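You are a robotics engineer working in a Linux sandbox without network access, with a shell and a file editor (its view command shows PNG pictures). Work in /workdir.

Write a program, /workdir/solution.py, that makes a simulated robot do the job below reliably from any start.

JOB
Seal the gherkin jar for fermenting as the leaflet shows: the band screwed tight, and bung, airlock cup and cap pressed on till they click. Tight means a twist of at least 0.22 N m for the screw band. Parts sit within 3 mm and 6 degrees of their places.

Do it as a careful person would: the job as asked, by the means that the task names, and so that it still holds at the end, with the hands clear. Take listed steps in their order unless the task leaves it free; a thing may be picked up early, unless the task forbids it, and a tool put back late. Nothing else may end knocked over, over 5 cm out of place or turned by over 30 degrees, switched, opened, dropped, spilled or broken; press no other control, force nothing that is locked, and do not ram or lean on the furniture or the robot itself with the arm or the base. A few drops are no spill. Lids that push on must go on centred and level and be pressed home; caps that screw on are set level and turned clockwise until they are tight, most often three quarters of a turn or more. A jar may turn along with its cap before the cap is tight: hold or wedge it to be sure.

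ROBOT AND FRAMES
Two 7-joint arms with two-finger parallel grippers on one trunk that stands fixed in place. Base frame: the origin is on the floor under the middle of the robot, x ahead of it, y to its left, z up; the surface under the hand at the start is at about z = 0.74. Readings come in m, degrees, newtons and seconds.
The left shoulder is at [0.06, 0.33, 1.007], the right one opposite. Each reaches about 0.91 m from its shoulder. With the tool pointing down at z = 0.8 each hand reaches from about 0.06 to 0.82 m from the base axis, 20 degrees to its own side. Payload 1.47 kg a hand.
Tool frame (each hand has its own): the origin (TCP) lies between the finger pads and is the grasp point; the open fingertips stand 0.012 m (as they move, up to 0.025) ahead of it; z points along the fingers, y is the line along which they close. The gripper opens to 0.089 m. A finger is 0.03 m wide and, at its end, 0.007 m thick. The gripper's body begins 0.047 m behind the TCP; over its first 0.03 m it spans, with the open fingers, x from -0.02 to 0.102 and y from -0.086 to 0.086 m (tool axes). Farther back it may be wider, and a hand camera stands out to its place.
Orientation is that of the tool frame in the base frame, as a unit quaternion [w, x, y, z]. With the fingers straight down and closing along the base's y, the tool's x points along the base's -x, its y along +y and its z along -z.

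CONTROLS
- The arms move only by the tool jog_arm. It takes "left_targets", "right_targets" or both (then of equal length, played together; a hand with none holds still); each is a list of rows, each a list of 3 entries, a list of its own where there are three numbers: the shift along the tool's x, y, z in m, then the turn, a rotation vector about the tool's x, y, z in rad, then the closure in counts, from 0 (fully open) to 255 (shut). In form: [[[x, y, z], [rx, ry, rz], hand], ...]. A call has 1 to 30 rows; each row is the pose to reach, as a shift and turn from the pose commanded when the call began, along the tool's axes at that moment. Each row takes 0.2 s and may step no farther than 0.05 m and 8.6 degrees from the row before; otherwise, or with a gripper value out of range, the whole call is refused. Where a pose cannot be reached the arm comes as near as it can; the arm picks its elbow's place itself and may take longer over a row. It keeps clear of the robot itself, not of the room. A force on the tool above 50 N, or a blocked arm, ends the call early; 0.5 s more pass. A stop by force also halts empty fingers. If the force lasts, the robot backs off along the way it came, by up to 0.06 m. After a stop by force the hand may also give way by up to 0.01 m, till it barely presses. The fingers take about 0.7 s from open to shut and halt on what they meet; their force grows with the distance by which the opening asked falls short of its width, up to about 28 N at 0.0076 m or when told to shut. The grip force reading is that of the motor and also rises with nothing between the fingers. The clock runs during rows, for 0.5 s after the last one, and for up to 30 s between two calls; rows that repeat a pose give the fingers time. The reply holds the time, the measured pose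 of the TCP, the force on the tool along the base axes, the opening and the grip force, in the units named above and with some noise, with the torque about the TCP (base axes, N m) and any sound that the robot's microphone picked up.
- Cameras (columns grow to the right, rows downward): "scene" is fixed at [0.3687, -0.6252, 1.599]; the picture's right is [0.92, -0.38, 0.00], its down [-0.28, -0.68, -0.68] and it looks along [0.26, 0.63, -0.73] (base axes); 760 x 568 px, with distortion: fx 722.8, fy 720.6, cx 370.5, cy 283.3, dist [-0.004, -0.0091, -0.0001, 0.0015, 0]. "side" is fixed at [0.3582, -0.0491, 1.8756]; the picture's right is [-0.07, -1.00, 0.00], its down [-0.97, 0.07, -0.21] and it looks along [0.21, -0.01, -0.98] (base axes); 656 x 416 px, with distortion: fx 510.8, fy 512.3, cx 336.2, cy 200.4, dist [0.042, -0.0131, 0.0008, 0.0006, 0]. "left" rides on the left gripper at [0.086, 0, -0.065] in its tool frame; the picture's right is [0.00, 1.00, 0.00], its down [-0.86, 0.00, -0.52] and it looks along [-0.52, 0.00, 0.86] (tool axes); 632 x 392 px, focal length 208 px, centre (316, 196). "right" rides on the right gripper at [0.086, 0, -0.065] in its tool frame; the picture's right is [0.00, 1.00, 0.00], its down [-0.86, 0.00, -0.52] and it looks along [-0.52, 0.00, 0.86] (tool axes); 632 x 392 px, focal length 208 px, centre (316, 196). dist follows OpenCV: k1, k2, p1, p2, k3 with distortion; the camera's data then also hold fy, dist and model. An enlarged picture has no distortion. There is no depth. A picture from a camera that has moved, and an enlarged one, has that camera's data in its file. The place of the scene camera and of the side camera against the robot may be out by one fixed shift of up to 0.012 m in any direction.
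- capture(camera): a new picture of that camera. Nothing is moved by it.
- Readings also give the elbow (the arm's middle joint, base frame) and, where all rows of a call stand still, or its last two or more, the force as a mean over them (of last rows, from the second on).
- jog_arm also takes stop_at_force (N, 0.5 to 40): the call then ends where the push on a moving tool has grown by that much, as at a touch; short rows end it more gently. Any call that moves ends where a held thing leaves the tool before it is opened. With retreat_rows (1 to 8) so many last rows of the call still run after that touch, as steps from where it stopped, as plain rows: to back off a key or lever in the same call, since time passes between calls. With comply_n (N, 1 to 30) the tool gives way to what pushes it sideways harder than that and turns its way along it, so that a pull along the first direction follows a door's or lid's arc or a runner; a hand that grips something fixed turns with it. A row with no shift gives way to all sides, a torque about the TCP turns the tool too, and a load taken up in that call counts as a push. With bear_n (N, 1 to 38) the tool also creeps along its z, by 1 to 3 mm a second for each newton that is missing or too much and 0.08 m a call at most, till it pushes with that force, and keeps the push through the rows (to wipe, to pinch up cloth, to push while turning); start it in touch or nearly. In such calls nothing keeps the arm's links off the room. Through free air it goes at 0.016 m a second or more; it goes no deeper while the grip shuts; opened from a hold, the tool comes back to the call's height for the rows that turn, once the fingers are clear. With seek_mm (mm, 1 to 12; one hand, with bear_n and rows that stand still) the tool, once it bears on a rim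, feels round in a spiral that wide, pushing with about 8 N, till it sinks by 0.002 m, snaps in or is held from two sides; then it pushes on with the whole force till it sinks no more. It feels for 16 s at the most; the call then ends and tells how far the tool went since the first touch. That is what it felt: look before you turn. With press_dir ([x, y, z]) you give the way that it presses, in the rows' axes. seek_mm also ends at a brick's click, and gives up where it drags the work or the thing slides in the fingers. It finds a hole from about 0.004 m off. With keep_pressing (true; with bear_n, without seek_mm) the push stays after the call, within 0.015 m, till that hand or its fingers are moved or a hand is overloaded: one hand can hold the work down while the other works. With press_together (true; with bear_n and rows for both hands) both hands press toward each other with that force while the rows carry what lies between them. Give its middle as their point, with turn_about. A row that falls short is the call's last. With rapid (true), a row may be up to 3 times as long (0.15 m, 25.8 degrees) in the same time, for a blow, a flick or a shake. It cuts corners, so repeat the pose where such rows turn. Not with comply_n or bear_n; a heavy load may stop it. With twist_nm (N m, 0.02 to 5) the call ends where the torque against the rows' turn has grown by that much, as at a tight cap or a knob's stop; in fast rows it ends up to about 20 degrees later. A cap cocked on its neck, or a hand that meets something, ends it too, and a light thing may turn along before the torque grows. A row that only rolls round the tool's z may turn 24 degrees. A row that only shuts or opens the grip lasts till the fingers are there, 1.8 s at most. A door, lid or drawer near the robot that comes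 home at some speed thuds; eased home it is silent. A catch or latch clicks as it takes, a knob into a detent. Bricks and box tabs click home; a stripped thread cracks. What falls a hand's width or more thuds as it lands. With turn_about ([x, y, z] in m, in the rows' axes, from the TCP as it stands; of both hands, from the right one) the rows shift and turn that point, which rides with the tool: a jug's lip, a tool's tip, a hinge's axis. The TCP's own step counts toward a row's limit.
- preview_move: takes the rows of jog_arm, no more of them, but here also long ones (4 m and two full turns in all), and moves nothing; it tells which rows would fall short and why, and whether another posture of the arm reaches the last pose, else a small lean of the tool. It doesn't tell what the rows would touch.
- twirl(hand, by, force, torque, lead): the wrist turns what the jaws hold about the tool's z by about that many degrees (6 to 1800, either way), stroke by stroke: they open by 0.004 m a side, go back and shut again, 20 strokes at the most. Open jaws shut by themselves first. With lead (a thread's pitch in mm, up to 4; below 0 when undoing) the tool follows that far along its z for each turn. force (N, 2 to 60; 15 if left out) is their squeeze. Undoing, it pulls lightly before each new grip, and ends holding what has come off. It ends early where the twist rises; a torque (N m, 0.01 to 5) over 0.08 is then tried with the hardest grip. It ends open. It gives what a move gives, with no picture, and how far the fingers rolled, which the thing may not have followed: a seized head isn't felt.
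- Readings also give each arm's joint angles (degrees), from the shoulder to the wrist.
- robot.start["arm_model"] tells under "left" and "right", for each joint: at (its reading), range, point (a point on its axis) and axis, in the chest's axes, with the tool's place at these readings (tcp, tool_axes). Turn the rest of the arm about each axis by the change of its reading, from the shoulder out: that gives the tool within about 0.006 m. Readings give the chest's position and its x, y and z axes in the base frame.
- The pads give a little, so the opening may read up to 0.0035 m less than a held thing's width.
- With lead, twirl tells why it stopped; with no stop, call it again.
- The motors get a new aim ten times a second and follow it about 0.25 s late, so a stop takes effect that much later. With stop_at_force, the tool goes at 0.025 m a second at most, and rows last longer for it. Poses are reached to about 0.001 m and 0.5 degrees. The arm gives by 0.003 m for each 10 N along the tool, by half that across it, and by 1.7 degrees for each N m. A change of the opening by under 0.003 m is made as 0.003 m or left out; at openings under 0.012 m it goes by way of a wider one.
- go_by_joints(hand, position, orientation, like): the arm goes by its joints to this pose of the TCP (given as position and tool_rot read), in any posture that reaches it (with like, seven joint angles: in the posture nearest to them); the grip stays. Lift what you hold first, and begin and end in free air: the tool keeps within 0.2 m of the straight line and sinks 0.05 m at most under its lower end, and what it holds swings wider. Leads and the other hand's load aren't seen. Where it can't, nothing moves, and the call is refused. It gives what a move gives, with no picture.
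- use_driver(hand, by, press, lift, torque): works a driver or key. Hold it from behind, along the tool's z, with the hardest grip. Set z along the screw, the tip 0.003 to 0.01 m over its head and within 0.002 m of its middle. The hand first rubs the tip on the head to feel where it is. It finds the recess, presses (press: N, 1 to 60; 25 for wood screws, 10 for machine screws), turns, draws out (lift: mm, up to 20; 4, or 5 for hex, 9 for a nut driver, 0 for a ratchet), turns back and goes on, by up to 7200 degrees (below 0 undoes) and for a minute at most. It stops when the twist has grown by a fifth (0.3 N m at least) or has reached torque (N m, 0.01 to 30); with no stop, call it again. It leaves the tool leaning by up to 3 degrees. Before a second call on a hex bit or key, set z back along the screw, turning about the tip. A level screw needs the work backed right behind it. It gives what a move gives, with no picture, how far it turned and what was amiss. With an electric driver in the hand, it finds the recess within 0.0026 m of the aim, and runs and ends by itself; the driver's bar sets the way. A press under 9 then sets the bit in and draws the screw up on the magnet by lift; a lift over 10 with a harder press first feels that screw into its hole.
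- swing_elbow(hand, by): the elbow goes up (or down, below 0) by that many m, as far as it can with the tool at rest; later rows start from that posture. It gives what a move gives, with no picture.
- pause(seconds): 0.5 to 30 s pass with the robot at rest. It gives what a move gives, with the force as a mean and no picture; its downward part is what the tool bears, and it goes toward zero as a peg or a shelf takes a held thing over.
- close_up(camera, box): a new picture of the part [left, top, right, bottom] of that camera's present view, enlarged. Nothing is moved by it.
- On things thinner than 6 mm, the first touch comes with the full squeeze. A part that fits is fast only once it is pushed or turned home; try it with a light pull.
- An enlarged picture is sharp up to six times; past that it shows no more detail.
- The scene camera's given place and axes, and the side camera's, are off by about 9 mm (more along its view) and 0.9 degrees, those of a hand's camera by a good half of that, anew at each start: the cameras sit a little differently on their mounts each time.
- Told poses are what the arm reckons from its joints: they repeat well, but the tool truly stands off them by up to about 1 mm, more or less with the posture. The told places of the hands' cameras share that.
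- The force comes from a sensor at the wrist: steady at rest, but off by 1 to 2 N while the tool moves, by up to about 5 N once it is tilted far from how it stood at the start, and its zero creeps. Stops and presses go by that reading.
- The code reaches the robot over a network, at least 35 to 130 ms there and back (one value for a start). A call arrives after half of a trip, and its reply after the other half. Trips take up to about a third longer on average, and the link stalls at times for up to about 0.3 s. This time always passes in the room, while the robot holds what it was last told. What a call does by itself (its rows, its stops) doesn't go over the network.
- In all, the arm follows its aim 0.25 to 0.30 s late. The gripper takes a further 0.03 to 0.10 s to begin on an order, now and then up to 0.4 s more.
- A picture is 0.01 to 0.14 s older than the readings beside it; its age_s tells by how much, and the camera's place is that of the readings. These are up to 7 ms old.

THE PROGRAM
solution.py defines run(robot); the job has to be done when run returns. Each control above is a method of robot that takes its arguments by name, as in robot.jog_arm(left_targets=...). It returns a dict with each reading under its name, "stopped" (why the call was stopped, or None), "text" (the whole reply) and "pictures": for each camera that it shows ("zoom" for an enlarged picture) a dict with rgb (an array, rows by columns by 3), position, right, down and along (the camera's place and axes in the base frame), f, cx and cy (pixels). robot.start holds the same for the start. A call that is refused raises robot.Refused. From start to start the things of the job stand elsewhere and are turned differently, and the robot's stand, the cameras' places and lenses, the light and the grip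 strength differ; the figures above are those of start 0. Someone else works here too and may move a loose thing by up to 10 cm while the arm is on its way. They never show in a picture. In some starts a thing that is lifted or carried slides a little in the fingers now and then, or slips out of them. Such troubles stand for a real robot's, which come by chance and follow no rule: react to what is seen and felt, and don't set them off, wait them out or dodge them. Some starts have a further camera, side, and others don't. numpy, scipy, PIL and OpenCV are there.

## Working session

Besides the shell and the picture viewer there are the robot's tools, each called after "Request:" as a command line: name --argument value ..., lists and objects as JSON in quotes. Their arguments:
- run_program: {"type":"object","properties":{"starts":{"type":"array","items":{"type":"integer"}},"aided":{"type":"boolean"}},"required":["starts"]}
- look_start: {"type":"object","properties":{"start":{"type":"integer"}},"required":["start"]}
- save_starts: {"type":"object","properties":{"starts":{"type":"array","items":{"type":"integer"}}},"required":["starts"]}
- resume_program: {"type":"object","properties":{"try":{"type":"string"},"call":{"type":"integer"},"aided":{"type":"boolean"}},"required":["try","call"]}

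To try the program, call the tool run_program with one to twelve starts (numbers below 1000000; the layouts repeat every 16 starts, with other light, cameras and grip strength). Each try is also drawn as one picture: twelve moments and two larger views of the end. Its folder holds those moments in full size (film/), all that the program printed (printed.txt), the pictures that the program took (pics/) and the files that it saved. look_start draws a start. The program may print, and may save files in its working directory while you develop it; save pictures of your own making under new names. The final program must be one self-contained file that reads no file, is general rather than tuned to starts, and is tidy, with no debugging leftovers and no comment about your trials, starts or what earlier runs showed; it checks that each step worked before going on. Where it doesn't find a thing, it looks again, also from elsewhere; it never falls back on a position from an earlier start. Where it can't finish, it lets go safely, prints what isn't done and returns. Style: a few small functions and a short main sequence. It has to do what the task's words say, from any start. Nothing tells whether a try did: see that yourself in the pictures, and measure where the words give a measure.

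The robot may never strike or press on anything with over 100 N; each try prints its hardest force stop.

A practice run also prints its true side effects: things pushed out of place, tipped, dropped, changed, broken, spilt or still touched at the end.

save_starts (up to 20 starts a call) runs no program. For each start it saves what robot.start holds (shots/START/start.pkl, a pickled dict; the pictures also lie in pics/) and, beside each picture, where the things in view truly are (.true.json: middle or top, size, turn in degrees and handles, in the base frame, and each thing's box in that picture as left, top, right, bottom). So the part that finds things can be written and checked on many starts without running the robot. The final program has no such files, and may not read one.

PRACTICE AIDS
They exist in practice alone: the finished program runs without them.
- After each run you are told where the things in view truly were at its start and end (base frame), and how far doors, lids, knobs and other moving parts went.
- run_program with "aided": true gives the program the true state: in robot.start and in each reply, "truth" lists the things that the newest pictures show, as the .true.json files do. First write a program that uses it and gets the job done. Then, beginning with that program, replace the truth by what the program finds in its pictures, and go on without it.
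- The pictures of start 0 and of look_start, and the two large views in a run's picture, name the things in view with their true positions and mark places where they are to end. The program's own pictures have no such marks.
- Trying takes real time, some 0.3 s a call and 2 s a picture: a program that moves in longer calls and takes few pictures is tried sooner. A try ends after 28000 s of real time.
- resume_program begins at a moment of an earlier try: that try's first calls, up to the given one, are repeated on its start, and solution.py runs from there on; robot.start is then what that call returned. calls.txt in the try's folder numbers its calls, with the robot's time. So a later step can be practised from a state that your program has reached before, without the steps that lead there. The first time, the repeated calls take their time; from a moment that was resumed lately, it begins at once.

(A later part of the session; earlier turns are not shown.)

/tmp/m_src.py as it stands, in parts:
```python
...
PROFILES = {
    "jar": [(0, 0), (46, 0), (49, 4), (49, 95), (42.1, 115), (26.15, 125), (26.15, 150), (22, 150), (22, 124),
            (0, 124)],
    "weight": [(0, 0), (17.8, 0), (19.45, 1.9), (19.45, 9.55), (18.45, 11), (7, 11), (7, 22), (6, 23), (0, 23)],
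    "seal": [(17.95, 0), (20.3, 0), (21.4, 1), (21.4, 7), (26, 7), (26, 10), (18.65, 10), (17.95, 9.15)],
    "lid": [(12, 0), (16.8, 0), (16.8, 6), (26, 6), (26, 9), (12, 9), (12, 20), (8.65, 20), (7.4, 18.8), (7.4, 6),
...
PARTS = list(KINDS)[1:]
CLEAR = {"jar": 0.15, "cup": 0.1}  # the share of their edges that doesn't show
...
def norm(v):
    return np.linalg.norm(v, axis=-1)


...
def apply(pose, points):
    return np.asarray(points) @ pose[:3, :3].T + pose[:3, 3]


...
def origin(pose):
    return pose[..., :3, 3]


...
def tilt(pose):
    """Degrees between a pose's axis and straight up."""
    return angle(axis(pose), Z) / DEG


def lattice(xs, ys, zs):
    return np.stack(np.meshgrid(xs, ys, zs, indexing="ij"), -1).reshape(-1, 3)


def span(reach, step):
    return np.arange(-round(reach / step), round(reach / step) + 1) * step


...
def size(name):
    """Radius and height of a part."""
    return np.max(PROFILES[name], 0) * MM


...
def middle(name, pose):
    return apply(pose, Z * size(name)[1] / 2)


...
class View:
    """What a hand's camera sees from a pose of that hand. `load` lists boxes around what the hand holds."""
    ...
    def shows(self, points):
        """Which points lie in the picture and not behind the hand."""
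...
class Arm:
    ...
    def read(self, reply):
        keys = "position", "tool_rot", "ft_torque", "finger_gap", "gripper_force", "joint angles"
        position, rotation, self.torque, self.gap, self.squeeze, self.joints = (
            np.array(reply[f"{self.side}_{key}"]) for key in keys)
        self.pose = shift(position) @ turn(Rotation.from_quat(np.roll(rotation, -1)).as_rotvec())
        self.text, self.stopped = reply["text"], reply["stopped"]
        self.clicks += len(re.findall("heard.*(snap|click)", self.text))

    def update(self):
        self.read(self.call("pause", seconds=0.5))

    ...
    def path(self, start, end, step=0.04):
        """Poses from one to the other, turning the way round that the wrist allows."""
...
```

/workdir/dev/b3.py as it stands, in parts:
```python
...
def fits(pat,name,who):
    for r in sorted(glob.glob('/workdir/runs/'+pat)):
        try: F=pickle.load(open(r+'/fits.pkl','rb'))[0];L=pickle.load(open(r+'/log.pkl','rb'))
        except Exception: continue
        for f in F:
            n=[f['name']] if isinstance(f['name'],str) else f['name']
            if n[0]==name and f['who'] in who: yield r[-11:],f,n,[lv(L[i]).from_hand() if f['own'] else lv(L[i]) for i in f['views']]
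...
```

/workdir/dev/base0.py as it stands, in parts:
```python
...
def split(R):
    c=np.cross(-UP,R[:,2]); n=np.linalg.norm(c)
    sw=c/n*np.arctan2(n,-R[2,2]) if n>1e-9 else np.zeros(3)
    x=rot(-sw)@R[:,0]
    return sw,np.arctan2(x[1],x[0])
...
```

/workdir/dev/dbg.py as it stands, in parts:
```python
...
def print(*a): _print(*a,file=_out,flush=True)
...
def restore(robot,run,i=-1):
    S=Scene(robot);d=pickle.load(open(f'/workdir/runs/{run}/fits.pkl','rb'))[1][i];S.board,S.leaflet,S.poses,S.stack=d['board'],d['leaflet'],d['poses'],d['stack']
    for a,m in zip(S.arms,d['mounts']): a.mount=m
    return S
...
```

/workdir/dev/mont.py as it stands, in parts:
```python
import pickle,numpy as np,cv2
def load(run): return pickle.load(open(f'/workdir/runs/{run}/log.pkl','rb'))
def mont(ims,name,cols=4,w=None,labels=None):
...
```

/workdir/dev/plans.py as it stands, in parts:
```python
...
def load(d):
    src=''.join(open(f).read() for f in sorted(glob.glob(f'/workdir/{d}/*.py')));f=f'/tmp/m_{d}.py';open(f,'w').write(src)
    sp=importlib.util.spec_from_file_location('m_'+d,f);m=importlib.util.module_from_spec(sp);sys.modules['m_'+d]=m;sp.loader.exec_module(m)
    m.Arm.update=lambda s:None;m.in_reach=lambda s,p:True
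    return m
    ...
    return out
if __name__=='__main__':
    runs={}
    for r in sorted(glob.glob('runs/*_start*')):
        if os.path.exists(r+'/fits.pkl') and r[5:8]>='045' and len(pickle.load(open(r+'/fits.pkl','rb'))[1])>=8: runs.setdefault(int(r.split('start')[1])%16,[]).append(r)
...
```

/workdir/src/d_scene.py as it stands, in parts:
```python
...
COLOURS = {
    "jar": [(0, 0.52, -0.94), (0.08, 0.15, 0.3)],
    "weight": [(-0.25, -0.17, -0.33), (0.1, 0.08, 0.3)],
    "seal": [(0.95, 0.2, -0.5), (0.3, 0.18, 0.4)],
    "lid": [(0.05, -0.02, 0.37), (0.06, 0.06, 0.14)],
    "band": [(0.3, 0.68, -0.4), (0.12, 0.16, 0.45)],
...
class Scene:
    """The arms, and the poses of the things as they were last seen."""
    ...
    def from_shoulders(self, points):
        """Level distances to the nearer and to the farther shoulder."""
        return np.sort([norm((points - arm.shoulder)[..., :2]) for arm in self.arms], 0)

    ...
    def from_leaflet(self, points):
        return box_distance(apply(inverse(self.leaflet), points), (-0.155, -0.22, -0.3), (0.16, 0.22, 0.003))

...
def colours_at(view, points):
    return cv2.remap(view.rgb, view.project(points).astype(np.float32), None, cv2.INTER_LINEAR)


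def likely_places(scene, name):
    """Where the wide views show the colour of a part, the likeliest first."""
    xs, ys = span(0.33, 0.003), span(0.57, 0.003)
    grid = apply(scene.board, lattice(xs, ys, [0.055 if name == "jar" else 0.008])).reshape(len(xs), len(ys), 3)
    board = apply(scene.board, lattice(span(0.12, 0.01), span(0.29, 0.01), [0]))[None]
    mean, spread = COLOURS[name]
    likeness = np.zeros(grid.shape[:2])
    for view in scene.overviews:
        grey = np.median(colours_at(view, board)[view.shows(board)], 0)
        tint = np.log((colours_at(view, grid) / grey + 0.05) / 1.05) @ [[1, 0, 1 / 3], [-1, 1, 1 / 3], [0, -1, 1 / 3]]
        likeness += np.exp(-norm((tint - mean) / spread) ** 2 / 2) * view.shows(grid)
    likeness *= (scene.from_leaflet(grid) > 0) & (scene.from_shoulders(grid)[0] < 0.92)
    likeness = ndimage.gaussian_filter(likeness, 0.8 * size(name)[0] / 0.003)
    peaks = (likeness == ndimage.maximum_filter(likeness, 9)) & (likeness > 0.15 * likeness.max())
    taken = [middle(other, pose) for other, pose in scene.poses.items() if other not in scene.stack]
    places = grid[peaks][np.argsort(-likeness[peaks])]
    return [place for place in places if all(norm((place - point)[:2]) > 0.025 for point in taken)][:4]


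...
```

```bash
cd /workdir && for d in runs/077*; do echo $d; grep -E "PLAN|PASS|POSTURE|CARRY|DETOUR|^[a-z]+:|prep|Trace|Error" $d/out.txt | sed 's/hold \[[^]]*\]//' | cut -c1-150; done
```

```text
runs/077_start3022
PLAN jar ((0, 60),) right pitch 0 w 57  to [ 0.62 -0.03  0.75] lean/twist [(0, 2), (0, 2)] 0.2s
PLAN weight ((0, -70, 70),) right pitch 0 w 14  to [0.34 0.2  0.74] lean/twist [(1, 73), (0, -2)] 0.4s
  CARRY weight  [ 17  38  25  90 -18  56 -62] -> [ 47  37  18  94 -14  52  11] 4.3s
PLAN weight ((0, 10), 0.0) right pitch 0 w 14  to [ 0.63 -0.03  0.88] lean/twist [(1, 73), (0, 2)] 0.2s
weight: the weight isn't where it should be
PLAN jar ((0, 60),) right pitch 0 w 57  to [ 0.61 -0.01  0.75] lean/twist [(0, 2), (0, 0)] 0.2s
PLAN weight ((0, 10), 0.0) left pitch 0 w 14  to [ 0.61 -0.01  0.88] lean/twist [(0, 5), (0, 2)] 0.4s
  CARRY weight  [ 13 -15  12 161   6  35   0] -> [ 14   8  15 136  -3  36   7] 2.9s
weight: the left arm was stopped in row 8 (left hand): the held thing left the tool; the commanded pose is now the measured one
PLAN weight ((0, 10), 0.0) left pitch 0 w 14  to [ 0.61 -0.01  0.88] lean/twist [(0, -2), (0, 2)] 0.5s
  CARRY weight  [-17   2  44 143  -3  35   0] -> [ 13  44  35  61 -24  82  13] 5.0s
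PLAN seal ((0, -70, 70),) right pitch 60 w 10  to [ 0.36 -0.45  0.74] lean/twist [(61, 31), (60, -72)] 1.1s
  POSTURE 499 r [  29   48   30   90  107   14 -141] 1.1711 [0.48 0.26 0.83]
  POSTURE 502 r [  28   54   24   79   84   21 -120] 1.1411 [0.57 0.25 0.83]
  CARRY seal  [  28   56   24   78   84   20 -121] -> [ 67  20 -53 150 -57  53 154] 9.9s
prep failed the right arm was stopped in row 1 (right hand): the held thing left the tool; the commanded pose is now the measured one
PLAN seal ((0, 40), 0.0045000000000000005) left pitch 40 w 10  to [ 0.61 -0.01  0.9 ] lean/twist [(40, 67), (40, -40)] 0.5s
seal: the seal isn't where it should be
PLAN seal ((0, 40), 0.0045000000000000005) right pitch 40 w 10  to [ 0.61 -0.01  0.9 ] lean/twist [(39, -80), (40, -42)] 0.8s
  CARRY seal  [-80  11  80 148 -61  60 147] -> [-15  39  69 101 -82  64  94] 7.4s
PLAN lid ((0, -70, 70),) left pitch 0 w 24  to [0.38 0.32 0.74] lean/twist [(0, -4), (0, 2)] 0.3s
  CARRY lid  [11 35  6 93 -4 52 -1] -> [  2  -9   0 158  -1  32   2] 4.9s
PLAN lid ((0, 30), 0.0) left pitch 0 w 24  to [ 0.61 -0.01  0.9 ] lean/twist [(0, -4), (0, 2)] 0.2s
lid: the lid isn't where it should be
PLAN lid ((0, 30), 0.0) None 0.0s
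PASS lid None 1.3s
PLAN lid ((0, -70, 70),) None 0.1s
PLAN lid ((90, 20, 160),) None 0.5s
PLAN lid ((0, 30), 0.0) None 0.0s
PASS lid None 1.2s
PLAN lid ((0, -70, 70),) None 0.1s
PLAN lid ((90, 20, 160),) None 0.5s
PLAN lid ((0, 30), 0.0) None 0.0s
PASS lid None 1.2s
PLAN lid ((0, -70, 70),) None 0.1s
PLAN lid ((90, 20, 160),) None 0.5s
PLAN lid ((0, 30), 0.0) None 0.0s
PASS lid None 1.2s
PLAN lid ((0, -70, 70),) None 0.1s
PLAN lid ((90, 20, 160),) None 0.5s
lid: no hand can take the lid as it lies
PLAN lid ((0, 30), 0.0) None 0.0s
PASS lid None 1.2s
PLAN lid ((0, -70, 70),) None 0.1s
PLAN lid ((90, 20, 160),) None 0.5s
PLAN lid ((0, 30), 0.0) None 0.0s
PASS lid None 1.1s
PLAN lid ((0, -70, 70),) None 0.1s
PLAN lid ((90, 20, 160),) None 0.4s
  POSTURE 1084 r [-10  80  -6  20   2  -3  10] 1.005 [ 0.95 -0.49  1.06]
lid: the right arm fell short
  POSTURE 1092 r [-22 -34   2 129   1  84 -20] 1.2799 [ 0.35 -0.43  1.08]
PLAN lid ((0, 30), 0.0) None 0.0s
PASS lid None 1.3s
PLAN lid ((0, -70, 70),) None 0.1s
PLAN lid ((90, 20, 160),) None 0.5s
PLAN lid ((0, 30), 0.0) None 0.0s
PASS lid None 1.2s
PLAN lid ((0, -70, 70),) None 0.1s
PLAN lid ((90, 20, 160),) None 0.5s
PLAN lid ((0, 30), 0.0) None 0.0s
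PASS lid None 1.2s
PLAN lid ((0, -70, 70),) None 0.1s
PLAN lid ((90, 20, 160),) None 0.5s
PLAN lid ((0, 30), 0.0) None 0.0s
PASS lid None 1.1s
PLAN lid ((0, -70, 70),) None 0.1s
PLAN lid ((90, 20, 160),) None 0.4s
lid: no hand can take the lid as it lies
PLAN lid ((0, 30), 0.0) None 0.0s
PASS lid None 1.1s
PLAN lid ((0, -70, 70),) None 0.1s
PLAN lid ((90, 20, 160),) None 0.4s
PLAN lid ((0, 30), 0.0) None 0.0s
PASS lid None 1.1s
PLAN lid ((0, -70, 70),) None 0.1s
PLAN lid ((90, 20, 160),) None 0.4s
PLAN lid ((0, 30), 0.0) None 0.0s
PASS lid None 1.1s
PLAN lid ((0, -70, 70),) None 0.1s
PLAN lid ((90, 20, 160),) None 0.4s
PLAN lid ((0, 30), 0.0) None 0.0s
PASS lid None 1.3s
PLAN lid ((0, -70, 70),) None 0.1s
PLAN lid ((90, 20, 160),) None 0.5s
lid: no hand can take the lid as it lies
  POSTURE 1724 r [-9 76 -6 28  1 -7 10] 1.024 [ 0.95 -0.49  1.06]
lid: the right arm fell short
  POSTURE 1730 r [-22 -34   2 130   1  84 -20] 1.279 [ 0.35 -0.43  1.08]
PLAN lid ((0, 30), 0.0) None 0.0s
PASS lid None 1.1s
PLAN lid ((0, -70, 70),) None 0.1s
PLAN lid ((90, 20, 160),) None 0.4s
PLAN lid ((0, 30), 0.0) None 0.0s
PASS lid None 1.2s
PLAN lid ((0, -70, 70),) None 0.1s
PLAN lid ((90, 20, 160),) None 0.5s
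PLAN lid ((0, 30), 0.0) None 0.0s
PASS lid None 1.4s
PLAN lid ((0, -70, 70),) None 0.1s
PLAN lid ((90, 20, 160),) None 0.5s
PLAN lid ((0, 30), 0.0) None 0.0s
PASS lid None 2.3s
PLAN lid ((0, -70, 70),) None 0.2s
PLAN lid ((90, 20, 160),) None 1.1s
lid: no hand can take the lid as it lies
PLAN lid ((0, 30), 0.0) None 0.0s
PASS lid None 1.2s
PLAN lid ((0, -70, 70),) None 0.1s
PLAN lid ((90, 20, 160),) None 0.5s
PLAN lid ((0, 30), 0.0) None 0.0s
PASS lid None 2.7s
PLAN lid ((0, -70, 70),) None 0.2s
PLAN lid ((90, 20, 160),) None 1.1s
PLAN lid ((0, 30), 0.0) None 0.0s
PASS lid None 2.7s
PLAN lid ((0, -70, 70),) None 0.1s
PLAN lid ((90, 20, 160),) None 1.1s
PLAN lid ((0, 30), 0.0) None 0.0s
PASS lid None 2.7s
PLAN lid ((0, -70, 70),) None 0.1s
PLAN lid ((90, 20, 160),) None 0.9s
lid: no hand can take the lid as it lies
Traceback (most recent call last):
runs/077_start3025
PLAN jar ((0, 60),) right pitch 0 w 57  to [ 0.57 -0.08  0.75] lean/twist [(0, -1), (0, 4)] 0.2s
PLAN weight ((0, -70, 70),) right pitch 0 w 14  to [ 0.36 -0.45  0.74] lean/twist [(0, 45), (0, 2)] 0.3s
  CARRY weight  [ 11   9  14 134  -4  37 -42] -> [-15 -10  -7 158  -2  32   0] 5.3s
PLAN weight ((0, 10), 0.0) right pitch 0 w 14  to [ 0.57 -0.08  0.88] lean/twist [(0, -35), (0, 4)] 0.6s
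weight: the weight isn't where it should be
PLAN weight ((0, 10), 0.0) right pitch 0 w 14  to [ 0.57 -0.08  0.88] lean/twist [(3, 2), (0, 4)] 0.8s
weight: the weight isn't where it should be
PLAN weight ((0, 10), 0.0) right pitch 0 w 14  to [ 0.57 -0.08  0.88] lean/twist [(1, -4), (0, 4)] 0.8s
  CARRY weight  [-14  -2 -11 148  -2  34   5] -> [14 19 15 93 -5 68  0] 7.1s
PLAN seal ((0, -70, 70),) left pitch 30 w 10  to [0.38 0.32 0.74] lean/twist [(30, -127), (30, 82)] 0.4s
  CARRY seal  [  24   25   -4  112   24   67 -150] -> [ 38  -6 -20 156 -46  47 134] 9.6s
PLAN seal ((0, 40), 0.0045000000000000005) right pitch 40 w 10  to [ 0.57 -0.08  0.9 ] lean/twist [(40, -68), (40, -48)] 1.0s
seal: the seal isn't where it should be
PLAN seal ((0, 40), 0.0045000000000000005) left pitch 40 w 10  to [ 0.57 -0.08  0.9 ] lean/twist [(40, 83), (40, -43)] 0.5s
  CARRY seal  [  1  -4  24 156 -50  52 146] -> [-13  32  51 102  12  30 -61] 8.8s
PLAN lid ((0, -70, 70),) right pitch 10 w 24  to [ 0.35 -0.36  0.74] lean/twist [(10, -52), (10, 67)] 0.5s
  CARRY lid  [ 26  55  14  60 -23  61  64] -> [-10 -18  -1 167  19  29 -86] 8.6s
PLAN lid ((0, 30), 0.0) left pitch 0 w 24  to [ 0.57 -0.08  0.9 ] lean/twist [(0, 5), (0, -2)] 0.2s
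lid: the lid isn't where it should be
  POSTURE 870 r [  35 -100  -42  155  -61   81   18] 0.9921 [ 0.33 -0.5   1.06]
PLAN lid ((0, 30), 0.0) right pitch 0 w 24  to [ 0.57 -0.08  0.9 ] lean/twist [(1, -4), (0, 4)] 0.1s
  POSTURE 877 r [ 155  -38 -108   85  -36   84   18] 1.2299 [ 0.57 -0.08  1.01]
  POSTURE 890 r [ 61 -51 -73 158 -59  60  47] 1.2031 [ 0.35 -0.36  0.82]
  POSTURE 911 r [ 152  -47 -101   89  -46   83   24] 1.2008 [ 0.57 -0.08  0.96]
  CARRY lid  [ 62 -49 -74 159 -60  58  48] -> [ 152  -47 -101   89  -46   83   24] 6.1s
  POSTURE 953 r [ 65 -64 -44 124 -40 107  28] 1.1669 [ 0.35 -0.43  1.08]
runs/077_start3029
PLAN jar ((0, 60),) right pitch 0 w 57  to [ 0.6  -0.07  0.75] lean/twist [(1, -4), (0, 4)] 0.2s
PLAN weight ((0, -70, 70),) right pitch 0 w 14  to [ 0.36 -0.45  0.74] lean/twist [(1, 131), (0, 2)] 0.3s
  CARRY weight  [   4   18   26  121  -12   43 -122] -> [-25 -10   3 157   1  33  -2] 6.2s
PLAN weight ((0, 10), 0.0) right pitch 0 w 14  to [ 0.6  -0.07  0.88] lean/twist [(1, 131), (0, 4)] 0.3s
weight: the weight lies otherwise than it seemed
PLAN jar ((0, 60),) right pitch 0 w 57  to [ 0.58 -0.06  0.75] lean/twist [(0, 4), (0, 2)] 0.2s
PLAN weight ((0, 10), 0.0) right pitch 0 w 14  to [ 0.58 -0.06  0.88] lean/twist [(0, 2), (0, 3)] 0.8s
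  CARRY weight  [-11 -12 -11 158  -5  34   2] -> [17 23 13 88 -5 70  1] 6.9s
PLAN seal ((0, -70, 70),) left pitch 30 w 10  to [0.38 0.32 0.74] lean/twist [(30, 72), (30, 82)] 0.3s
  CARRY seal  [  0  26  46 121 -63  57 125] -> [-23  -8  42 157 -38  42 128] 4.5s
PLAN seal ((0, 40), 0.0045000000000000005) right pitch 40 w 10  to [ 0.58 -0.06  0.9 ] lean/twist [(40, -71), (40, -49)] 1.5s
seal: the seal isn't where it should be
PLAN seal ((0, 40), 0.0045000000000000005) left pitch 40 w 10  to [ 0.58 -0.06  0.9 ] lean/twist [(40, 83), (40, 46)] 0.3s
  CARRY seal  [-55 -53  94 158  26  40  89] -> [-76 -42 109 109  12  31  48] 6.8s
PLAN lid ((0, -70, 70),) right pitch 10 w 24  to [ 0.35 -0.36  0.74] lean/twist [(10, -2), (10, 67)] 0.7s
prep failed the lid isn't where it should be
PLAN lid ((0, 30), 0.0) left pitch 0 w 24  to [ 0.58 -0.06  0.9 ] lean/twist [(0, 4), (0, -3)] 0.2s
lid: the lid isn't where it should be
PLAN lid ((0, 30), 0.0) right pitch 0 w 24  to [ 0.58 -0.06  0.9 ] lean/twist [(0, 33), (0, 2)] 0.1s
  CARRY lid  [ 19  54  16  61 -14  67 -26] -> [17 24 13 87 -6 71  1] 3.7s
runs/077_start3031
PLAN jar ((0, 60),) left pitch 0 w 57  to [ 0.6  -0.    0.75] lean/twist [(0, -5), (0, 2)] 0.2s
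PLAN weight ((0, -70, 70),) right pitch 0 w 14  to [ 0.35 -0.36  0.74] lean/twist [(1, 2), (0, -4)] 0.3s
  CARRY weight  [ 11  23   8 111  -4  45   1] -> [ -3 -17  -4 165  -3  32   6] 5.0s
PLAN weight ((0, 10), 0.0) right pitch 0 w 14  to [ 0.6  -0.    0.88] lean/twist [(1, 2), (0, -1)] 0.6s
weight: the weight isn't where it should be
PLAN weight ((0, 10), 0.0) right pitch 0 w 14  to [ 0.6  -0.    0.88] lean/twist [(0, 2), (0, -1)] 1.3s
  CARRY weight  [ -3 -19  -3 164  -3  34   1] -> [22 34 14 71 -8 76  6] 7.0s
PLAN seal ((0, -70, 70),) left pitch 30 w 10  to [0.34 0.2  0.74] lean/twist [(29, 68), (30, 86)] 0.3s
  CARRY seal  [ -2  22  30 121 -57  49 118] -> [  0 -11  42 160 -32  42 127] 4.1s
PLAN seal ((0, 40), 0.0045000000000000005) right pitch 40 w 10  to [ 0.6 -0.   0.9] lean/twist [(39, -45), (40, -43)] 0.8s
seal: the seal isn't where it should be
PLAN seal ((0, 40), 0.0045000000000000005) right pitch 40 w 10  to [ 0.6 -0.   0.9] lean/twist [(40, -63), (40, -43)] 0.5s
  CARRY seal  [114  48 -48 105 -11  31  89] -> [ 87  29 -55 108 -13  28  62] 6.1s
PLAN lid ((0, -70, 70),) right pitch 20 w 24  to [ 0.36 -0.45  0.74] lean/twist [(19, 5), (20, -78)] 0.6s
  CARRY lid  [21 60  7 54 -5 46 -4] -> [ 12 -11 -26 158 -41  38 120] 9.2s
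PLAN lid ((0, 30), 0.0) right pitch 20 w 24  to [ 0.6 -0.   0.9] lean/twist [(19, 5), (20, -1)] 0.3s
lid: the lid isn't where it should be
PLAN lid ((0, 30), 0.0) right pitch 0 w 24  to [ 0.6 -0.   0.9] lean/twist [(1, 2), (0, -1)] 0.1s
  CARRY lid  [-14 -11  -9 158  -3  32   0] -> [20 34 16 71 -9 76  6] 8.9s
```

```bash
cd /workdir && grep -E " lid \[" runs/077_start3022/out.txt | cut -c1-130 | sed -n 1,40p; grep "passed" runs/077_start3031/out.txt | cut -c1-250
```

```text
  #30 inspect lid [ 956.9 -523.5  775.5] d [5.2 2.7 0.6] tilt 73.2 da 0.3 sh 0.26 0.5s
  #32 inspect lid [641.  158.4 764.5] d [ 0.  0. -0.] tilt 0.2 da 0.0 sh 0.82 0.5s
  #115 sight lid [640.  158.4 764.2] d [-1.1 -0.  -0.3] tilt 0.2 da 0.0 sh 0.96 0.4s
  #117 check_hold lid [-0.1 -0.  25.6] d [-0.1 -0.  -0. ] tilt 179.7 da 0.3 sh 0.91 0.3s
  #118 check_hold lid [-0.2 -0.1 25.7] d [-0.1 -0.   0.1] tilt 179.8 da 0.2 sh 0.92 0.2s
  #121 sight lid [636.9 152.3 771.2] d [-4.2 -6.1  6.7] tilt 0.2 da 0.0 sh 0.27 0.4s
  #125 sightings lid [635.5 152.  768.9] d [-5.6 -6.3  4.5] tilt 8.0 da 7.9 sh 0.08 0.8s
  #133 inspect lid [ 955.1 -534.5  785.4] d [ 4.9 -0.4  5.6] tilt 108.4 da 4.3 sh 0.33 0.8s
  #135 inspect lid [ 645.7 -273.5  771.6] d [ 4.2  2.3 -8. ] tilt 76.1 da 3.1 sh 0.09 0.7s
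  #137 inspect lid [ 630.3 -273.1  789.5] d [ 6.7 -0.3  9.2] tilt 72.1 da 0.3 sh 0.05 0.6s
  #139 inspect lid [ 834.9 -321.6  754.8] d [ 2.2 -2.7 -9.6] tilt 76.7 da 0.2 sh 0.72 0.5s
  #141 sightings lid [ 835.8 -313.7  751.1] d [ 1.   7.9 -3.7] tilt 76.9 da 0.3 sh 0.70 0.7s
  #143 sightings lid [ 837.6 -306.4  745.9] d [ 1.8  7.3 -5.2] tilt 76.8 da 0.3 sh 0.70 0.6s
  #145 sightings lid [ 841.1 -300.8  732.3] d [  3.4   5.7 -13.5] tilt 76.1 da 0.9 sh 0.53 0.6s
  #153 inspect lid [ 961.2 -534.7  783.8] d [ 3.1 -0.3  7.8] tilt 108.5 da 5.6 sh 0.31 0.5s
  #155 inspect lid [ 644.  -276.7  777.4] d [ 2.8 -1.4 -1.7] tilt 75.8 da 3.5 sh 0.10 0.6s
  #157 inspect lid [ 826.2 -440.   754.4] d [ 0.4  7.1 -0.8] tilt 104.7 da 0.1 sh 0.52 0.6s
  #159 inspect lid [ 830.7 -374.   744.7] d [ 2.5  5.8 -9.2] tilt 103.6 da 0.3 sh 0.62 0.5s
  #161 sightings lid [ 833.9 -366.8  733.1] d [  3.2   7.2 -11.6] tilt 104.0 da 0.4 sh 0.63 0.6s
  #165 sightings lid [ 836.8 -358.8  721.3] d [  2.9   7.9 -11.7] tilt 103.5 da 0.5 sh 0.62 0.8s
  #167 sightings lid [ 837.  -355.5  720.3] d [ 0.2  3.3 -1. ] tilt 103.1 da 0.4 sh 0.67 0.6s
  #169 sightings lid [ 840.3 -361.9  705.7] d [  3.3  -6.4 -14.6] tilt 102.9 da 0.3 sh 0.58 0.6s
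  #177 inspect lid [ 957.9 -534.   781.6] d [-1.4 -0.2  7.5] tilt 108.7 da 6.0 sh 0.32 0.5s
  #179 inspect lid [ 644.7 -275.8  776.1] d [ 3.8  0.3 -4.2] tilt 76.3 da 1.2 sh 0.09 0.5s
  #181 inspect lid [ 630.6 -255.7  788.4] d [5.7 0.8 9.3] tilt 75.8 da 1.0 sh 0.06 0.6s
  #183 inspect lid [ 825.5 -436.7  756.7] d [-0.1  7.5  1.4] tilt 104.6 da 0.1 sh 0.55 0.6s
  #185 inspect lid [612.4 -14.1 904.3] d [ 0.  -0.1  0.9] tilt 179.2 da 3.2 sh 0.53 0.6s
  #187 sightings lid [ 834.8 -347.6  730.5] d [-2.2  7.9 10.2] tilt 109.7 da 6.5 sh 0.48 0.6s
  #198 inspect lid [ 937.4 -534.   785.2] d [-7.1  0.3  6.9] tilt 108.4 da 5.9 sh 0.31 0.6s
  #200 inspect lid [ 643.7 -276.1  777. ] d [ 2.7 -0.1 -2.9] tilt 75.2 da 0.3 sh 0.10 0.6s
  #202 inspect lid [910.2 -54.8 758.6] d [-0.1  6.   0.1] tilt 76.5 da 0.3 sh 0.28 0.5s
  #204 inspect lid [ 835.1 -312.5  733.2] d [  3.3  -3.  -13.8] tilt 103.4 da 0.3 sh 0.72 0.7s
  #206 sightings lid [ 832.1 -318.6  741.6] d [-2.9 -6.1  8.4] tilt 102.8 da 2.1 sh 0.58 0.7s
  #214 inspect lid [ 924.7 -532.8  774. ] d [-1.8  0.6 -3.8] tilt 102.4 da 1.5 sh 0.34 0.6s
  #216 inspect lid [ 645.9 -276.2  775.7] d [ 4.7 -0.2 -3.9] tilt 75.7 da 1.5 sh 0.09 0.6s
  #218 inspect lid [ 607.6 -226.3  741.8] d [ 1.4  2.6 -8. ] tilt 104.1 da 0.3 sh 0.02 0.6s
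  #220 inspect lid [ 836.6 -321.8  747.1] d [ 1.8 -2.7 -7.9] tilt 76.4 da 0.2 sh 0.73 0.6s
  #222 sightings lid [ 841.  -320.7  731.7] d [  4.4   1.1 -15.5] tilt 74.7 da 1.8 sh 0.59 0.9s
  #224 sightings lid [ 833.9 -321.8  735.4] d [-3.5 -5.8 10.3] tilt 102.6 da 2.2 sh 0.57 0.6s
  #232 inspect lid [ 954.  -534.9  785.2] d [-4.8 -0.4  9.1] tilt 108.5 da 5.6 sh 0.32 0.6s
568 touch<push left 41.5 r [600.   -3.8 931.4] F [-0.5 -0.1  1.9] T [-0.02  0.06  0.02] gap 0.0358 0.6 ['stops so far: 1, the hardest at 50 N', 'stopped in row 15 (right hand): the force on the tool passed its limit at 50 N (the readings are from aft
```

```bash
cd /workdir && cat > dev/like.py <<'E'
import sys,glob,pickle,importlib.util,numpy as np,cv2
def load(d):
    src=''.join(open(f).read() for f in sorted(glob.glob(f'/workdir/{d}/*.py'))).replace("    return [place for place in places if all","    globals().update(LK=likeness,PL=places,PV=-np.sort(-likeness[peaks]),GR=grid)\n    return [place for place in places if all");f=f'/tmp/l_{d}.py';open(f,'w').write(src)
    sp=importlib.util.spec_from_file_location('l_'+d,f);m=importlib.util.module_from_spec(sp);sys.modules['l_'+d]=m;sp.loader.exec_module(m)
    m.Arm.update=lambda s:None
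    return m
def view(m,e):
    v=m.View(e['hand'],e['mount'],e['gap'],e['load']);p=e['pic'];v.rgb=p['rgb'].astype(np.float32);v.f=p['f'];v.centre=np.r_[p['cx'],p['cy']]-.5;return v
def scene(m,d):
    S=m.Scene(None);S.board,S.leaflet,S.poses,S.stack=d['board'],d['leaflet'],dict(d['poses']),list(d['stack']);return S
if __name__=='__main__':
    m=load('src');run,first,name=sys.argv[1],int(sys.argv[2]),sys.argv[3]
    L=pickle.load(open(f'runs/{run}/log.pkl','rb'));d=pickle.load(open(f'runs/{run}/fits.pkl','rb'))[1][-1]
    S=scene(m,d);S.poses.pop(name,None);S.overviews=[view(m,e) for e in L[first:first+6]]
    print(np.round(m.likely_places(S,name),3));print(np.c_[m.PL,m.PV].round(3)[:14])
    im=np.vstack([np.hstack([v.rgb for v in S.overviews[k:k+3]]) for k in (0,3)]).astype(np.uint8)
    lk=cv2.resize((m.LK/m.LK.max()*255).astype(np.uint8)[::-1,::-1],None,fx=2,fy=2);pad=np.zeros((lk.shape[0],im.shape[1],3),np.uint8)+60;pad[:,:lk.shape[1]]=lk[...,None]
    cv2.imwrite('pics/m.png',np.vstack([im,pad])[...,::-1])
E
python dev/like.py 077_start3022 127 lid
```

```text
[[ 0.945 -0.548  0.762]
 [ 0.621 -0.286  0.762]
 [ 0.605 -0.252  0.762]
 [ 0.836 -0.326  0.762]]
[[ 0.945 -0.548  0.762  1.676]
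 [ 0.621 -0.286  0.762  0.487]
 [ 0.605 -0.252  0.762  0.477]
 [ 0.836 -0.326  0.762  0.389]
 [ 0.832 -0.461  0.762  0.378]
 [ 0.926 -0.076  0.762  0.342]
 [ 0.736 -0.033  0.762  0.324]
 [ 0.718 -0.221  0.762  0.321]
 [ 0.838 -0.215  0.762  0.294]
 [ 0.748  0.089  0.762  0.277]]
```

View /workdir/pics/m.png

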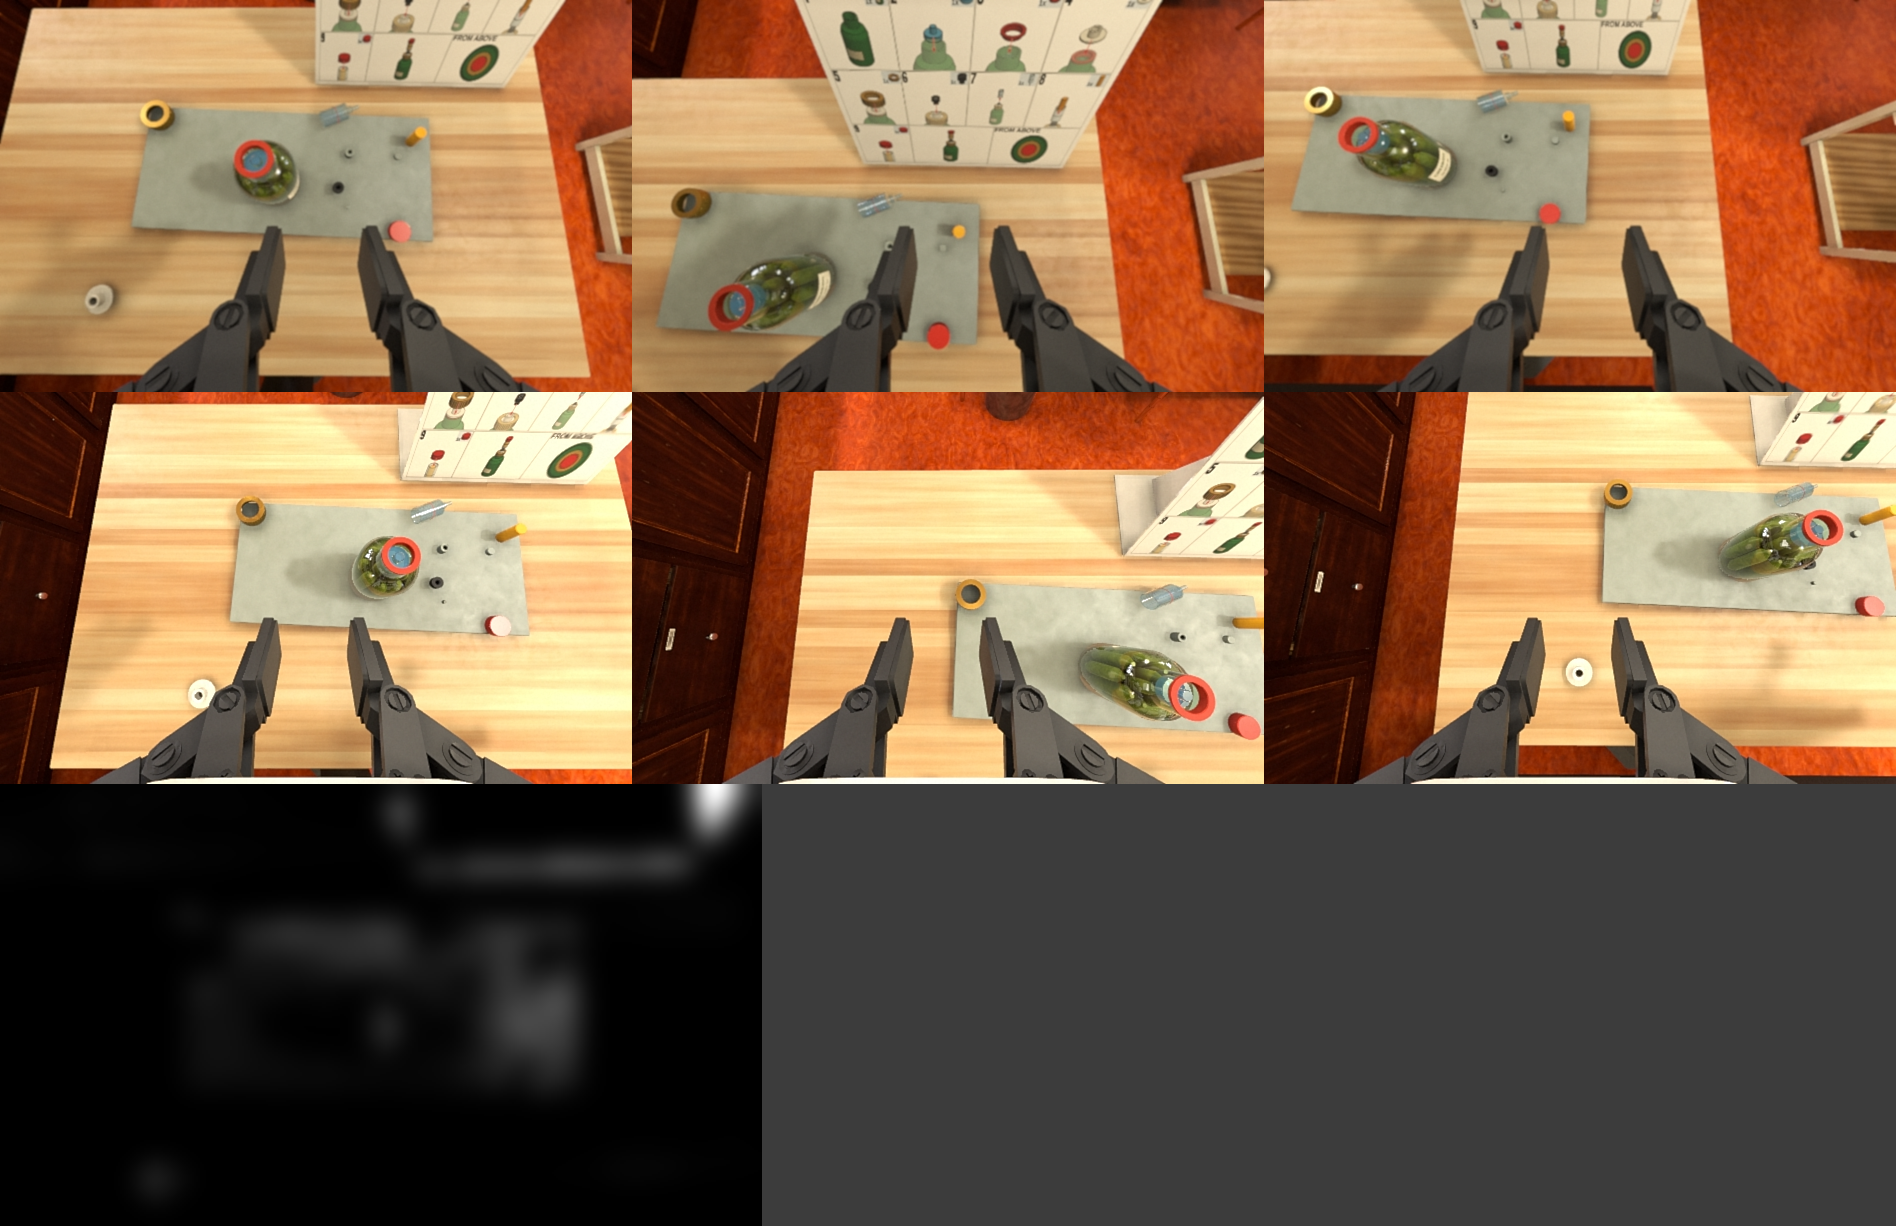

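```bash
cd /workdir && cat > dev/likeset.py <<'E'
import sys,glob,pickle,os,numpy as np
sys.path.insert(0,'dev');from like import *
m=load('src');out=[]
for r in sorted(glob.glob('runs/*_start*')):
    if r[5:8]<'040' or not os.path.exists(r+'/log.pkl') or not os.path.exists(r+'/fits.pkl'): continue
    F,ST=pickle.load(open(r+'/fits.pkl','rb'))
    if not ST or ST[0]['stack']!=['jar']: continue
    L=pickle.load(open(r+'/log.pkl','rb'))
    wide=[abs(e['pic']['f']-208)<1 and not e.get('fit') for e in L];k=0;first=True
    while k<len(L)-5:
        if not all(wide[k:k+6]): k+=1;continue
        if first: T={n:m.middle(n,p) for n,p in ST[0]['poses'].items()};d=dict(ST[0],poses={})
        else:
            later=[f for f in F if f['views'][0]>k]
            n=later[0]['name'][0] if later else None
            good=[f for f in later if f['who']=='sight' and f['name'][0]==n][:1]
            T={n:m.middle(n,good[0]['pose'])} if good and good[0]['share']>.7 and m.middle(n,good[0]['pose'])[2]<.85 else {}
            d=next((s for s in ST if n!='jar' and n and len(s['stack'])==m.PARTS.index(n)+1),ST[0])
            if r.endswith('077_start3022') and k==127: T={'lid':np.array([.386,.321,.75])}
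        if T: out.append((r[5:],k,d,L[k:k+6],T))
        first=False;k+=6
pickle.dump(out,open('/tmp/likeset.pkl','wb'));print(len(out),sum(len(o[4]) for o in out))
E
time python dev/likeset.py; ls -la /tmp/likeset.pkl; df -h /workdir | tail -1
```

```text
78 398
-rw-r--r-- 1 agent agent 348108413 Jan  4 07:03 /tmp/likeset.pkl
/dev/vda        252G   12G   70G  15% /
real	0m7.790s
user	0m1.804s
sys	0m4.300s
```

```bash
cd /workdir && cat > dev/likeeval.py <<'E'
import sys,pickle,numpy as np,cv2
from scipy import ndimage
from multiprocessing import Pool
from collections import defaultdict
sys.path.insert(0,'dev');from like import *
m=load('src_v2');D=pickle.load(open('/tmp/likeset.pkl','rb'))
def rank(like,grid,name,p,others):
    like=ndimage.gaussian_filter(like,0.8*m.size(name)[0]/0.003)
    pk=(like==ndimage.maximum_filter(like,9))&(like>1e-3*like.max());P=grid[pk];V=like[pk]
    d=m.norm((P-p)[:,:2]);near=d<(.03 if name in('jar','cup','bell') else .022)
    if not near.any(): return 99,0
    v=V[near].max();rest=V[d>.05]
    return int((rest>v).sum())+1,v/max(rest.max(initial=0),1e-9)
def job(i):
    run,k,d,L,T=D[i];S=scene(m,d);V=[view(m,e) for e in L];out=[]
    xs,ys=m.span(0.36,0.003)-.03,m.span(0.57,0.003);board=m.apply(S.board,m.lattice(m.span(0.12,0.01),m.span(0.29,0.01),[0]))[None];C={}
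    for name,p in T.items():
        h=0.055 if name=='jar' else 0.008
        if h not in C:
            grid=m.apply(S.board,m.lattice(xs,ys,[h])).reshape(len(xs),len(ys),3);R=[]
            for v in V:
                grey=np.median(m.colours_at(v,board)[v.shows(board)],0);c=m.colours_at(v,grid)
                tint=np.log((c/grey+0.05)/1.05)@[[1,0,1/3],[-1,1,1/3],[0,-1,1/3]]
                bg=cv2.medianBlur(c.astype(np.uint8),81 if name=='jar' else 41)
                con=m.norm(np.log((c+8)/(bg+8.)))
                eye=m.origin(v.pose);free=np.min([S.from_leaflet(grid+t*(eye-grid)) for t in (0,.1,.2,.35,.5)],0)>0.008
                R.append((tint,v.shows(grid),con,free))
            C[h]=grid,R
        grid,R=C[h];mean,spread=m.COLOURS[name]
        E=np.array([np.exp(-m.norm((t-mean)/spread)**2/2) for t,*_ in R]);sh,con,free=(np.array([r[j] for r in R]) for j in(1,2,3))
        reach=S.from_shoulders(grid)[0]<0.92;lf=S.from_leaflet(grid);s2=sh*free
        w=np.clip((con-0.1)/0.15,0,1);w2=np.minimum(con/0.3,1)**2
        var={'old':(E*sh).sum(0)*(lf>0),'margin':(E*sh).sum(0)*(lf>.012),'con':(E*sh*w).sum(0)*(lf>.012),'con2':(E*sh*w2).sum(0)*(lf>.012),'con2+cov':(E*sh*w2).sum(0)*(lf>.012)/(sh.sum(0)+1),'con2+occ':(E*s2*w2).sum(0),'con2+occ+cov':(E*s2*w2).sum(0)/(s2.sum(0)+1)}
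        out.append((run,k,name,{n:rank(l*reach,grid,name,p,None) for n,l in var.items()}))
    return out
if __name__=='__main__':
    with Pool(2) as P: O=sum(P.map(job,range(len(D))),[])
    pickle.dump(O,open('/tmp/likeres.pkl','wb'))
    for n in O[0][3]:
        print(n)
        print('   ',' | '.join(f"{name} {sorted([o[3][n][0] for o in O if o[2]==name and o[3][n][0]>1])} {np.percentile([o[3][n][1] for o in O if o[2]==name],10):.1f}" for name in m.KINDS))
E
time python dev/likeeval.py
```

```text
old
    jar [99, 99, 99, 99] 7.8 | weight [2, 2, 2, 2, 2] 1.2 | seal [2, 2, 2, 2, 2, 2, 2, 2, 2, 2, 3, 3] 0.7 | lid [2, 2, 2, 2, 2, 2, 2, 2, 2, 2, 2, 2, 2, 2, 2, 2, 2, 2, 2, 2, 2, 2, 2, 3, 12] 0.6 | band [] 2.2 | bung [2] 1.3 | cup [] 2.7 | bell [] 2.0 | cap [2, 2] 1.1
margin
    jar [99, 99, 99, 99] 10.5 | weight [2, 2, 2, 2, 2] 1.2 | seal [2, 2, 2, 2, 2, 2, 2, 2, 2, 2, 3, 3] 0.7 | lid [2, 2, 2, 2, 2, 2, 2, 2, 2, 2, 2, 2, 2, 2, 2, 2, 2, 8, 99] 0.7 | band [] 2.2 | bung [2] 1.3 | cup [] 2.7 | bell [] 2.0 | cap [2, 2] 1.1
con
    jar [99, 99, 99, 99] 9.9 | weight [2, 2, 2, 2] 1.2 | seal [2, 2, 2, 2, 2, 2, 2, 2, 2, 2, 2] 0.8 | lid [2, 99] 3.2 | band [] 2.2 | bung [2] 1.3 | cup [] 2.8 | bell [] 2.0 | cap [2, 2] 1.1
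con2
    jar [99, 99, 99, 99] 9.8 | weight [2, 2, 2] 1.2 | seal [2, 2, 2, 2, 2, 2, 2, 2, 2, 2, 2] 0.8 | lid [2, 99] 3.4 | band [] 2.2 | bung [2] 1.3 | cup [] 2.6 | bell [] 2.0 | cap [2, 2] 1.1
con2+cov
    jar [99, 99, 99, 99] 10.1 | weight [] 1.8 | seal [2, 2, 2, 2, 2, 2, 2] 1.0 | lid [99] 3.0 | band [] 2.5 | bung [2, 2] 1.1 | cup [] 2.6 | bell [] 2.0 | cap [2] 1.1
con2+occ
    jar [99, 99, 99, 99] 9.2 | weight [2, 2, 2] 1.2 | seal [2, 2, 2, 2, 2, 2, 2, 2, 2, 2, 2] 0.8 | lid [2, 99] 7.2 | band [] 2.2 | bung [2] 1.3 | cup [] 2.6 | bell [] 2.0 | cap [2, 2] 1.1
con2+occ+cov
    jar [99, 99, 99, 99] 9.1 | weight [] 1.8 | seal [2, 2, 2, 2, 2, 2, 2] 1.0 | lid [99] 7.5 | band [] 2.5 | bung [2, 2] 1.1 | cup [] 2.6 | bell [] 2.0 | cap [2] 1.1
real	2m15.475s
user	4m7.955s
sys	0m11.473s
```

```bash
cd /workdir && python - <<'E'
import pickle
O=pickle.load(open('/tmp/likeres.pkl','rb'))
for o in O:
    if o[3]['con2+cov'][0]>2: print(o[:3],o[3]['old'],o[3]['con2+cov'])
D=pickle.load(open('/tmp/likeset.pkl','rb'))
for o in O:
    if o[2]=='lid' and o[3]['con2+cov'][0]>2: print([d[4] ['lid'] for d in D if d[:2]==o[:2]])
E
python - <<'E'
import sys,glob,pickle,os,numpy as np
sys.path.insert(0,'/workdir/dev');from like import *
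m=load('src');R=[]
for r in sorted(glob.glob('/workdir/runs/*_start*')):
    if r.split('/')[-1][:3]<'040' or not os.path.exists(r+'/fits.pkl'): continue
    for f in pickle.load(open(r+'/fits.pkl','rb'))[0]:
        n=f['name'][0]
        if f['who'] in('inspect','sightings') and f['share']+m.CLEAR.get(n,0)>.55:
            p=f['pose'];low=p[2,3]+(np.array(m.PROFILES[n])@[-m.norm(p[:2,2]),p[2,2]]).min()*1e-3-m.TABLE
            R.append((round(low*1e3,1),r.split('/')[-1],f['views'][0],n,round(f['share'],2),round(m.tilt(p)),m.middle(n,p).round(3).tolist()))
R.sort();print(len(R))
for x in R[:46]: print(*x)
E
```

```text
('073_start3019', 8, 'lid') (1, np.float64(1.0736617415619614)) (99, 0)
('077_start3022', 8, 'jar') (99, 0) (99, 0)
('077_start3025', 8, 'jar') (99, 0) (99, 0)
('077_start3029', 8, 'jar') (99, 0) (99, 0)
('077_start3031', 8, 'jar') (99, 0) (99, 0)
[array([ 0.93078193, -0.46028906,  0.77347349])]
884
-72.0 077_start3022 306 lid 0.76 105 [0.847, -0.308, 0.693]
-69.9 077_start3022 288 lid 0.59 102 [0.842, -0.306, 0.695]
-66.0 077_start3022 308 lid 0.57 102 [0.842, -0.302, 0.699]
-64.0 077_start3022 286 lid 0.73 105 [0.845, -0.305, 0.701]
-59.4 077_start3022 169 lid 0.58 103 [0.84, -0.362, 0.706]
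-58.5 077_start3022 268 lid 0.58 102 [0.841, -0.296, 0.707]
-55.7 077_start3022 266 lid 0.73 106 [0.843, -0.301, 0.709]
-51.1 077_start3022 242 lid 0.62 106 [0.841, -0.316, 0.714]
-46.8 077_start3022 244 lid 0.65 103 [0.838, -0.309, 0.718]
-45.0 077_start3022 421 lid 0.62 102 [0.837, -0.316, 0.72]
-44.8 077_start3022 167 lid 0.67 103 [0.837, -0.356, 0.72]
-43.7 077_start3022 165 lid 0.62 104 [0.837, -0.359, 0.721]
-38.7 077_start3022 417 lid 0.67 77 [0.841, -0.318, 0.728]
-36.3 077_start3022 363 lid 0.73 103 [0.836, -0.306, 0.729]
-35.1 077_start3022 346 lid 0.61 107 [0.837, -0.316, 0.729]
-34.5 077_start3022 222 lid 0.59 75 [0.841, -0.321, 0.732]
-32.4 077_start3022 397 lid 0.58 74 [0.841, -0.325, 0.734]
-31.9 077_start3022 161 lid 0.63 104 [0.834, -0.367, 0.733]
-31.9 077_start3022 204 lid 0.72 103 [0.835, -0.313, 0.733]
-30.2 077_start3022 365 lid 0.62 103 [0.835, -0.301, 0.735]
-29.8 077_start3022 224 lid 0.57 103 [0.834, -0.322, 0.735]
-27.8 077_start3022 379 lid 0.67 103 [0.834, -0.319, 0.737]
-27.5 077_start3022 415 lid 0.74 74 [0.839, -0.325, 0.739]
-25.8 077_start3022 451 lid 0.71 77 [0.838, -0.31, 0.74]
-25.7 077_start3022 471 lid 0.72 77 [0.839, -0.305, 0.741]
-25.2 077_start3022 435 lid 0.66 103 [0.833, -0.298, 0.74]
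-23.6 077_start3022 206 lid 0.58 103 [0.832, -0.319, 0.742]
-22.9 077_start3022 322 lid 0.77 76 [0.837, -0.333, 0.743]
-20.5 077_start3022 324 lid 0.71 77 [0.837, -0.327, 0.746]
-20.4 077_start3022 143 lid 0.7 77 [0.838, -0.306, 0.746]
-20.4 077_start3022 159 lid 0.62 104 [0.831, -0.374, 0.745]
-19.1 077_start3022 220 lid 0.73 76 [0.837, -0.322, 0.747]
-18.9 077_start3022 453 lid 0.67 77 [0.837, -0.305, 0.747]
-18.0 077_start3022 395 lid 0.71 77 [0.836, -0.329, 0.748]
-16.4 077_start3022 469 lid 0.75 77 [0.836, -0.314, 0.75]
-15.1 077_start3022 141 lid 0.7 77 [0.836, -0.314, 0.751]
-14.4 077_start3022 411 lid 0.56 105 [0.827, -0.447, 0.751]
-14.3 052_start138 97 lid 0.92 100 [1.054, -0.539, 0.751]
-11.5 077_start3022 139 lid 0.72 77 [0.835, -0.322, 0.755]
-5.9 077_start3022 302 lid 0.55 105 [0.825, -0.439, 0.759]
-4.6 052_start137 16 cap 0.79 1 [0.502, -0.253, 0.743]
-4.5 065_start3003 18 bell 0.75 89 [0.759, -0.318, 0.747]
-3.8 073_start3017 61 weight 0.63 135 [0.365, 0.41, 0.749]
-3.5 040_start123 18 bell 0.64 89 [0.756, -0.318, 0.748]
-3.5 073_start3017 24 weight 0.6 31 [0.515, 0.271, 0.755]
-3.1 074_start3017 16 cap 0.72 4 [0.502, -0.254, 0.745]
```

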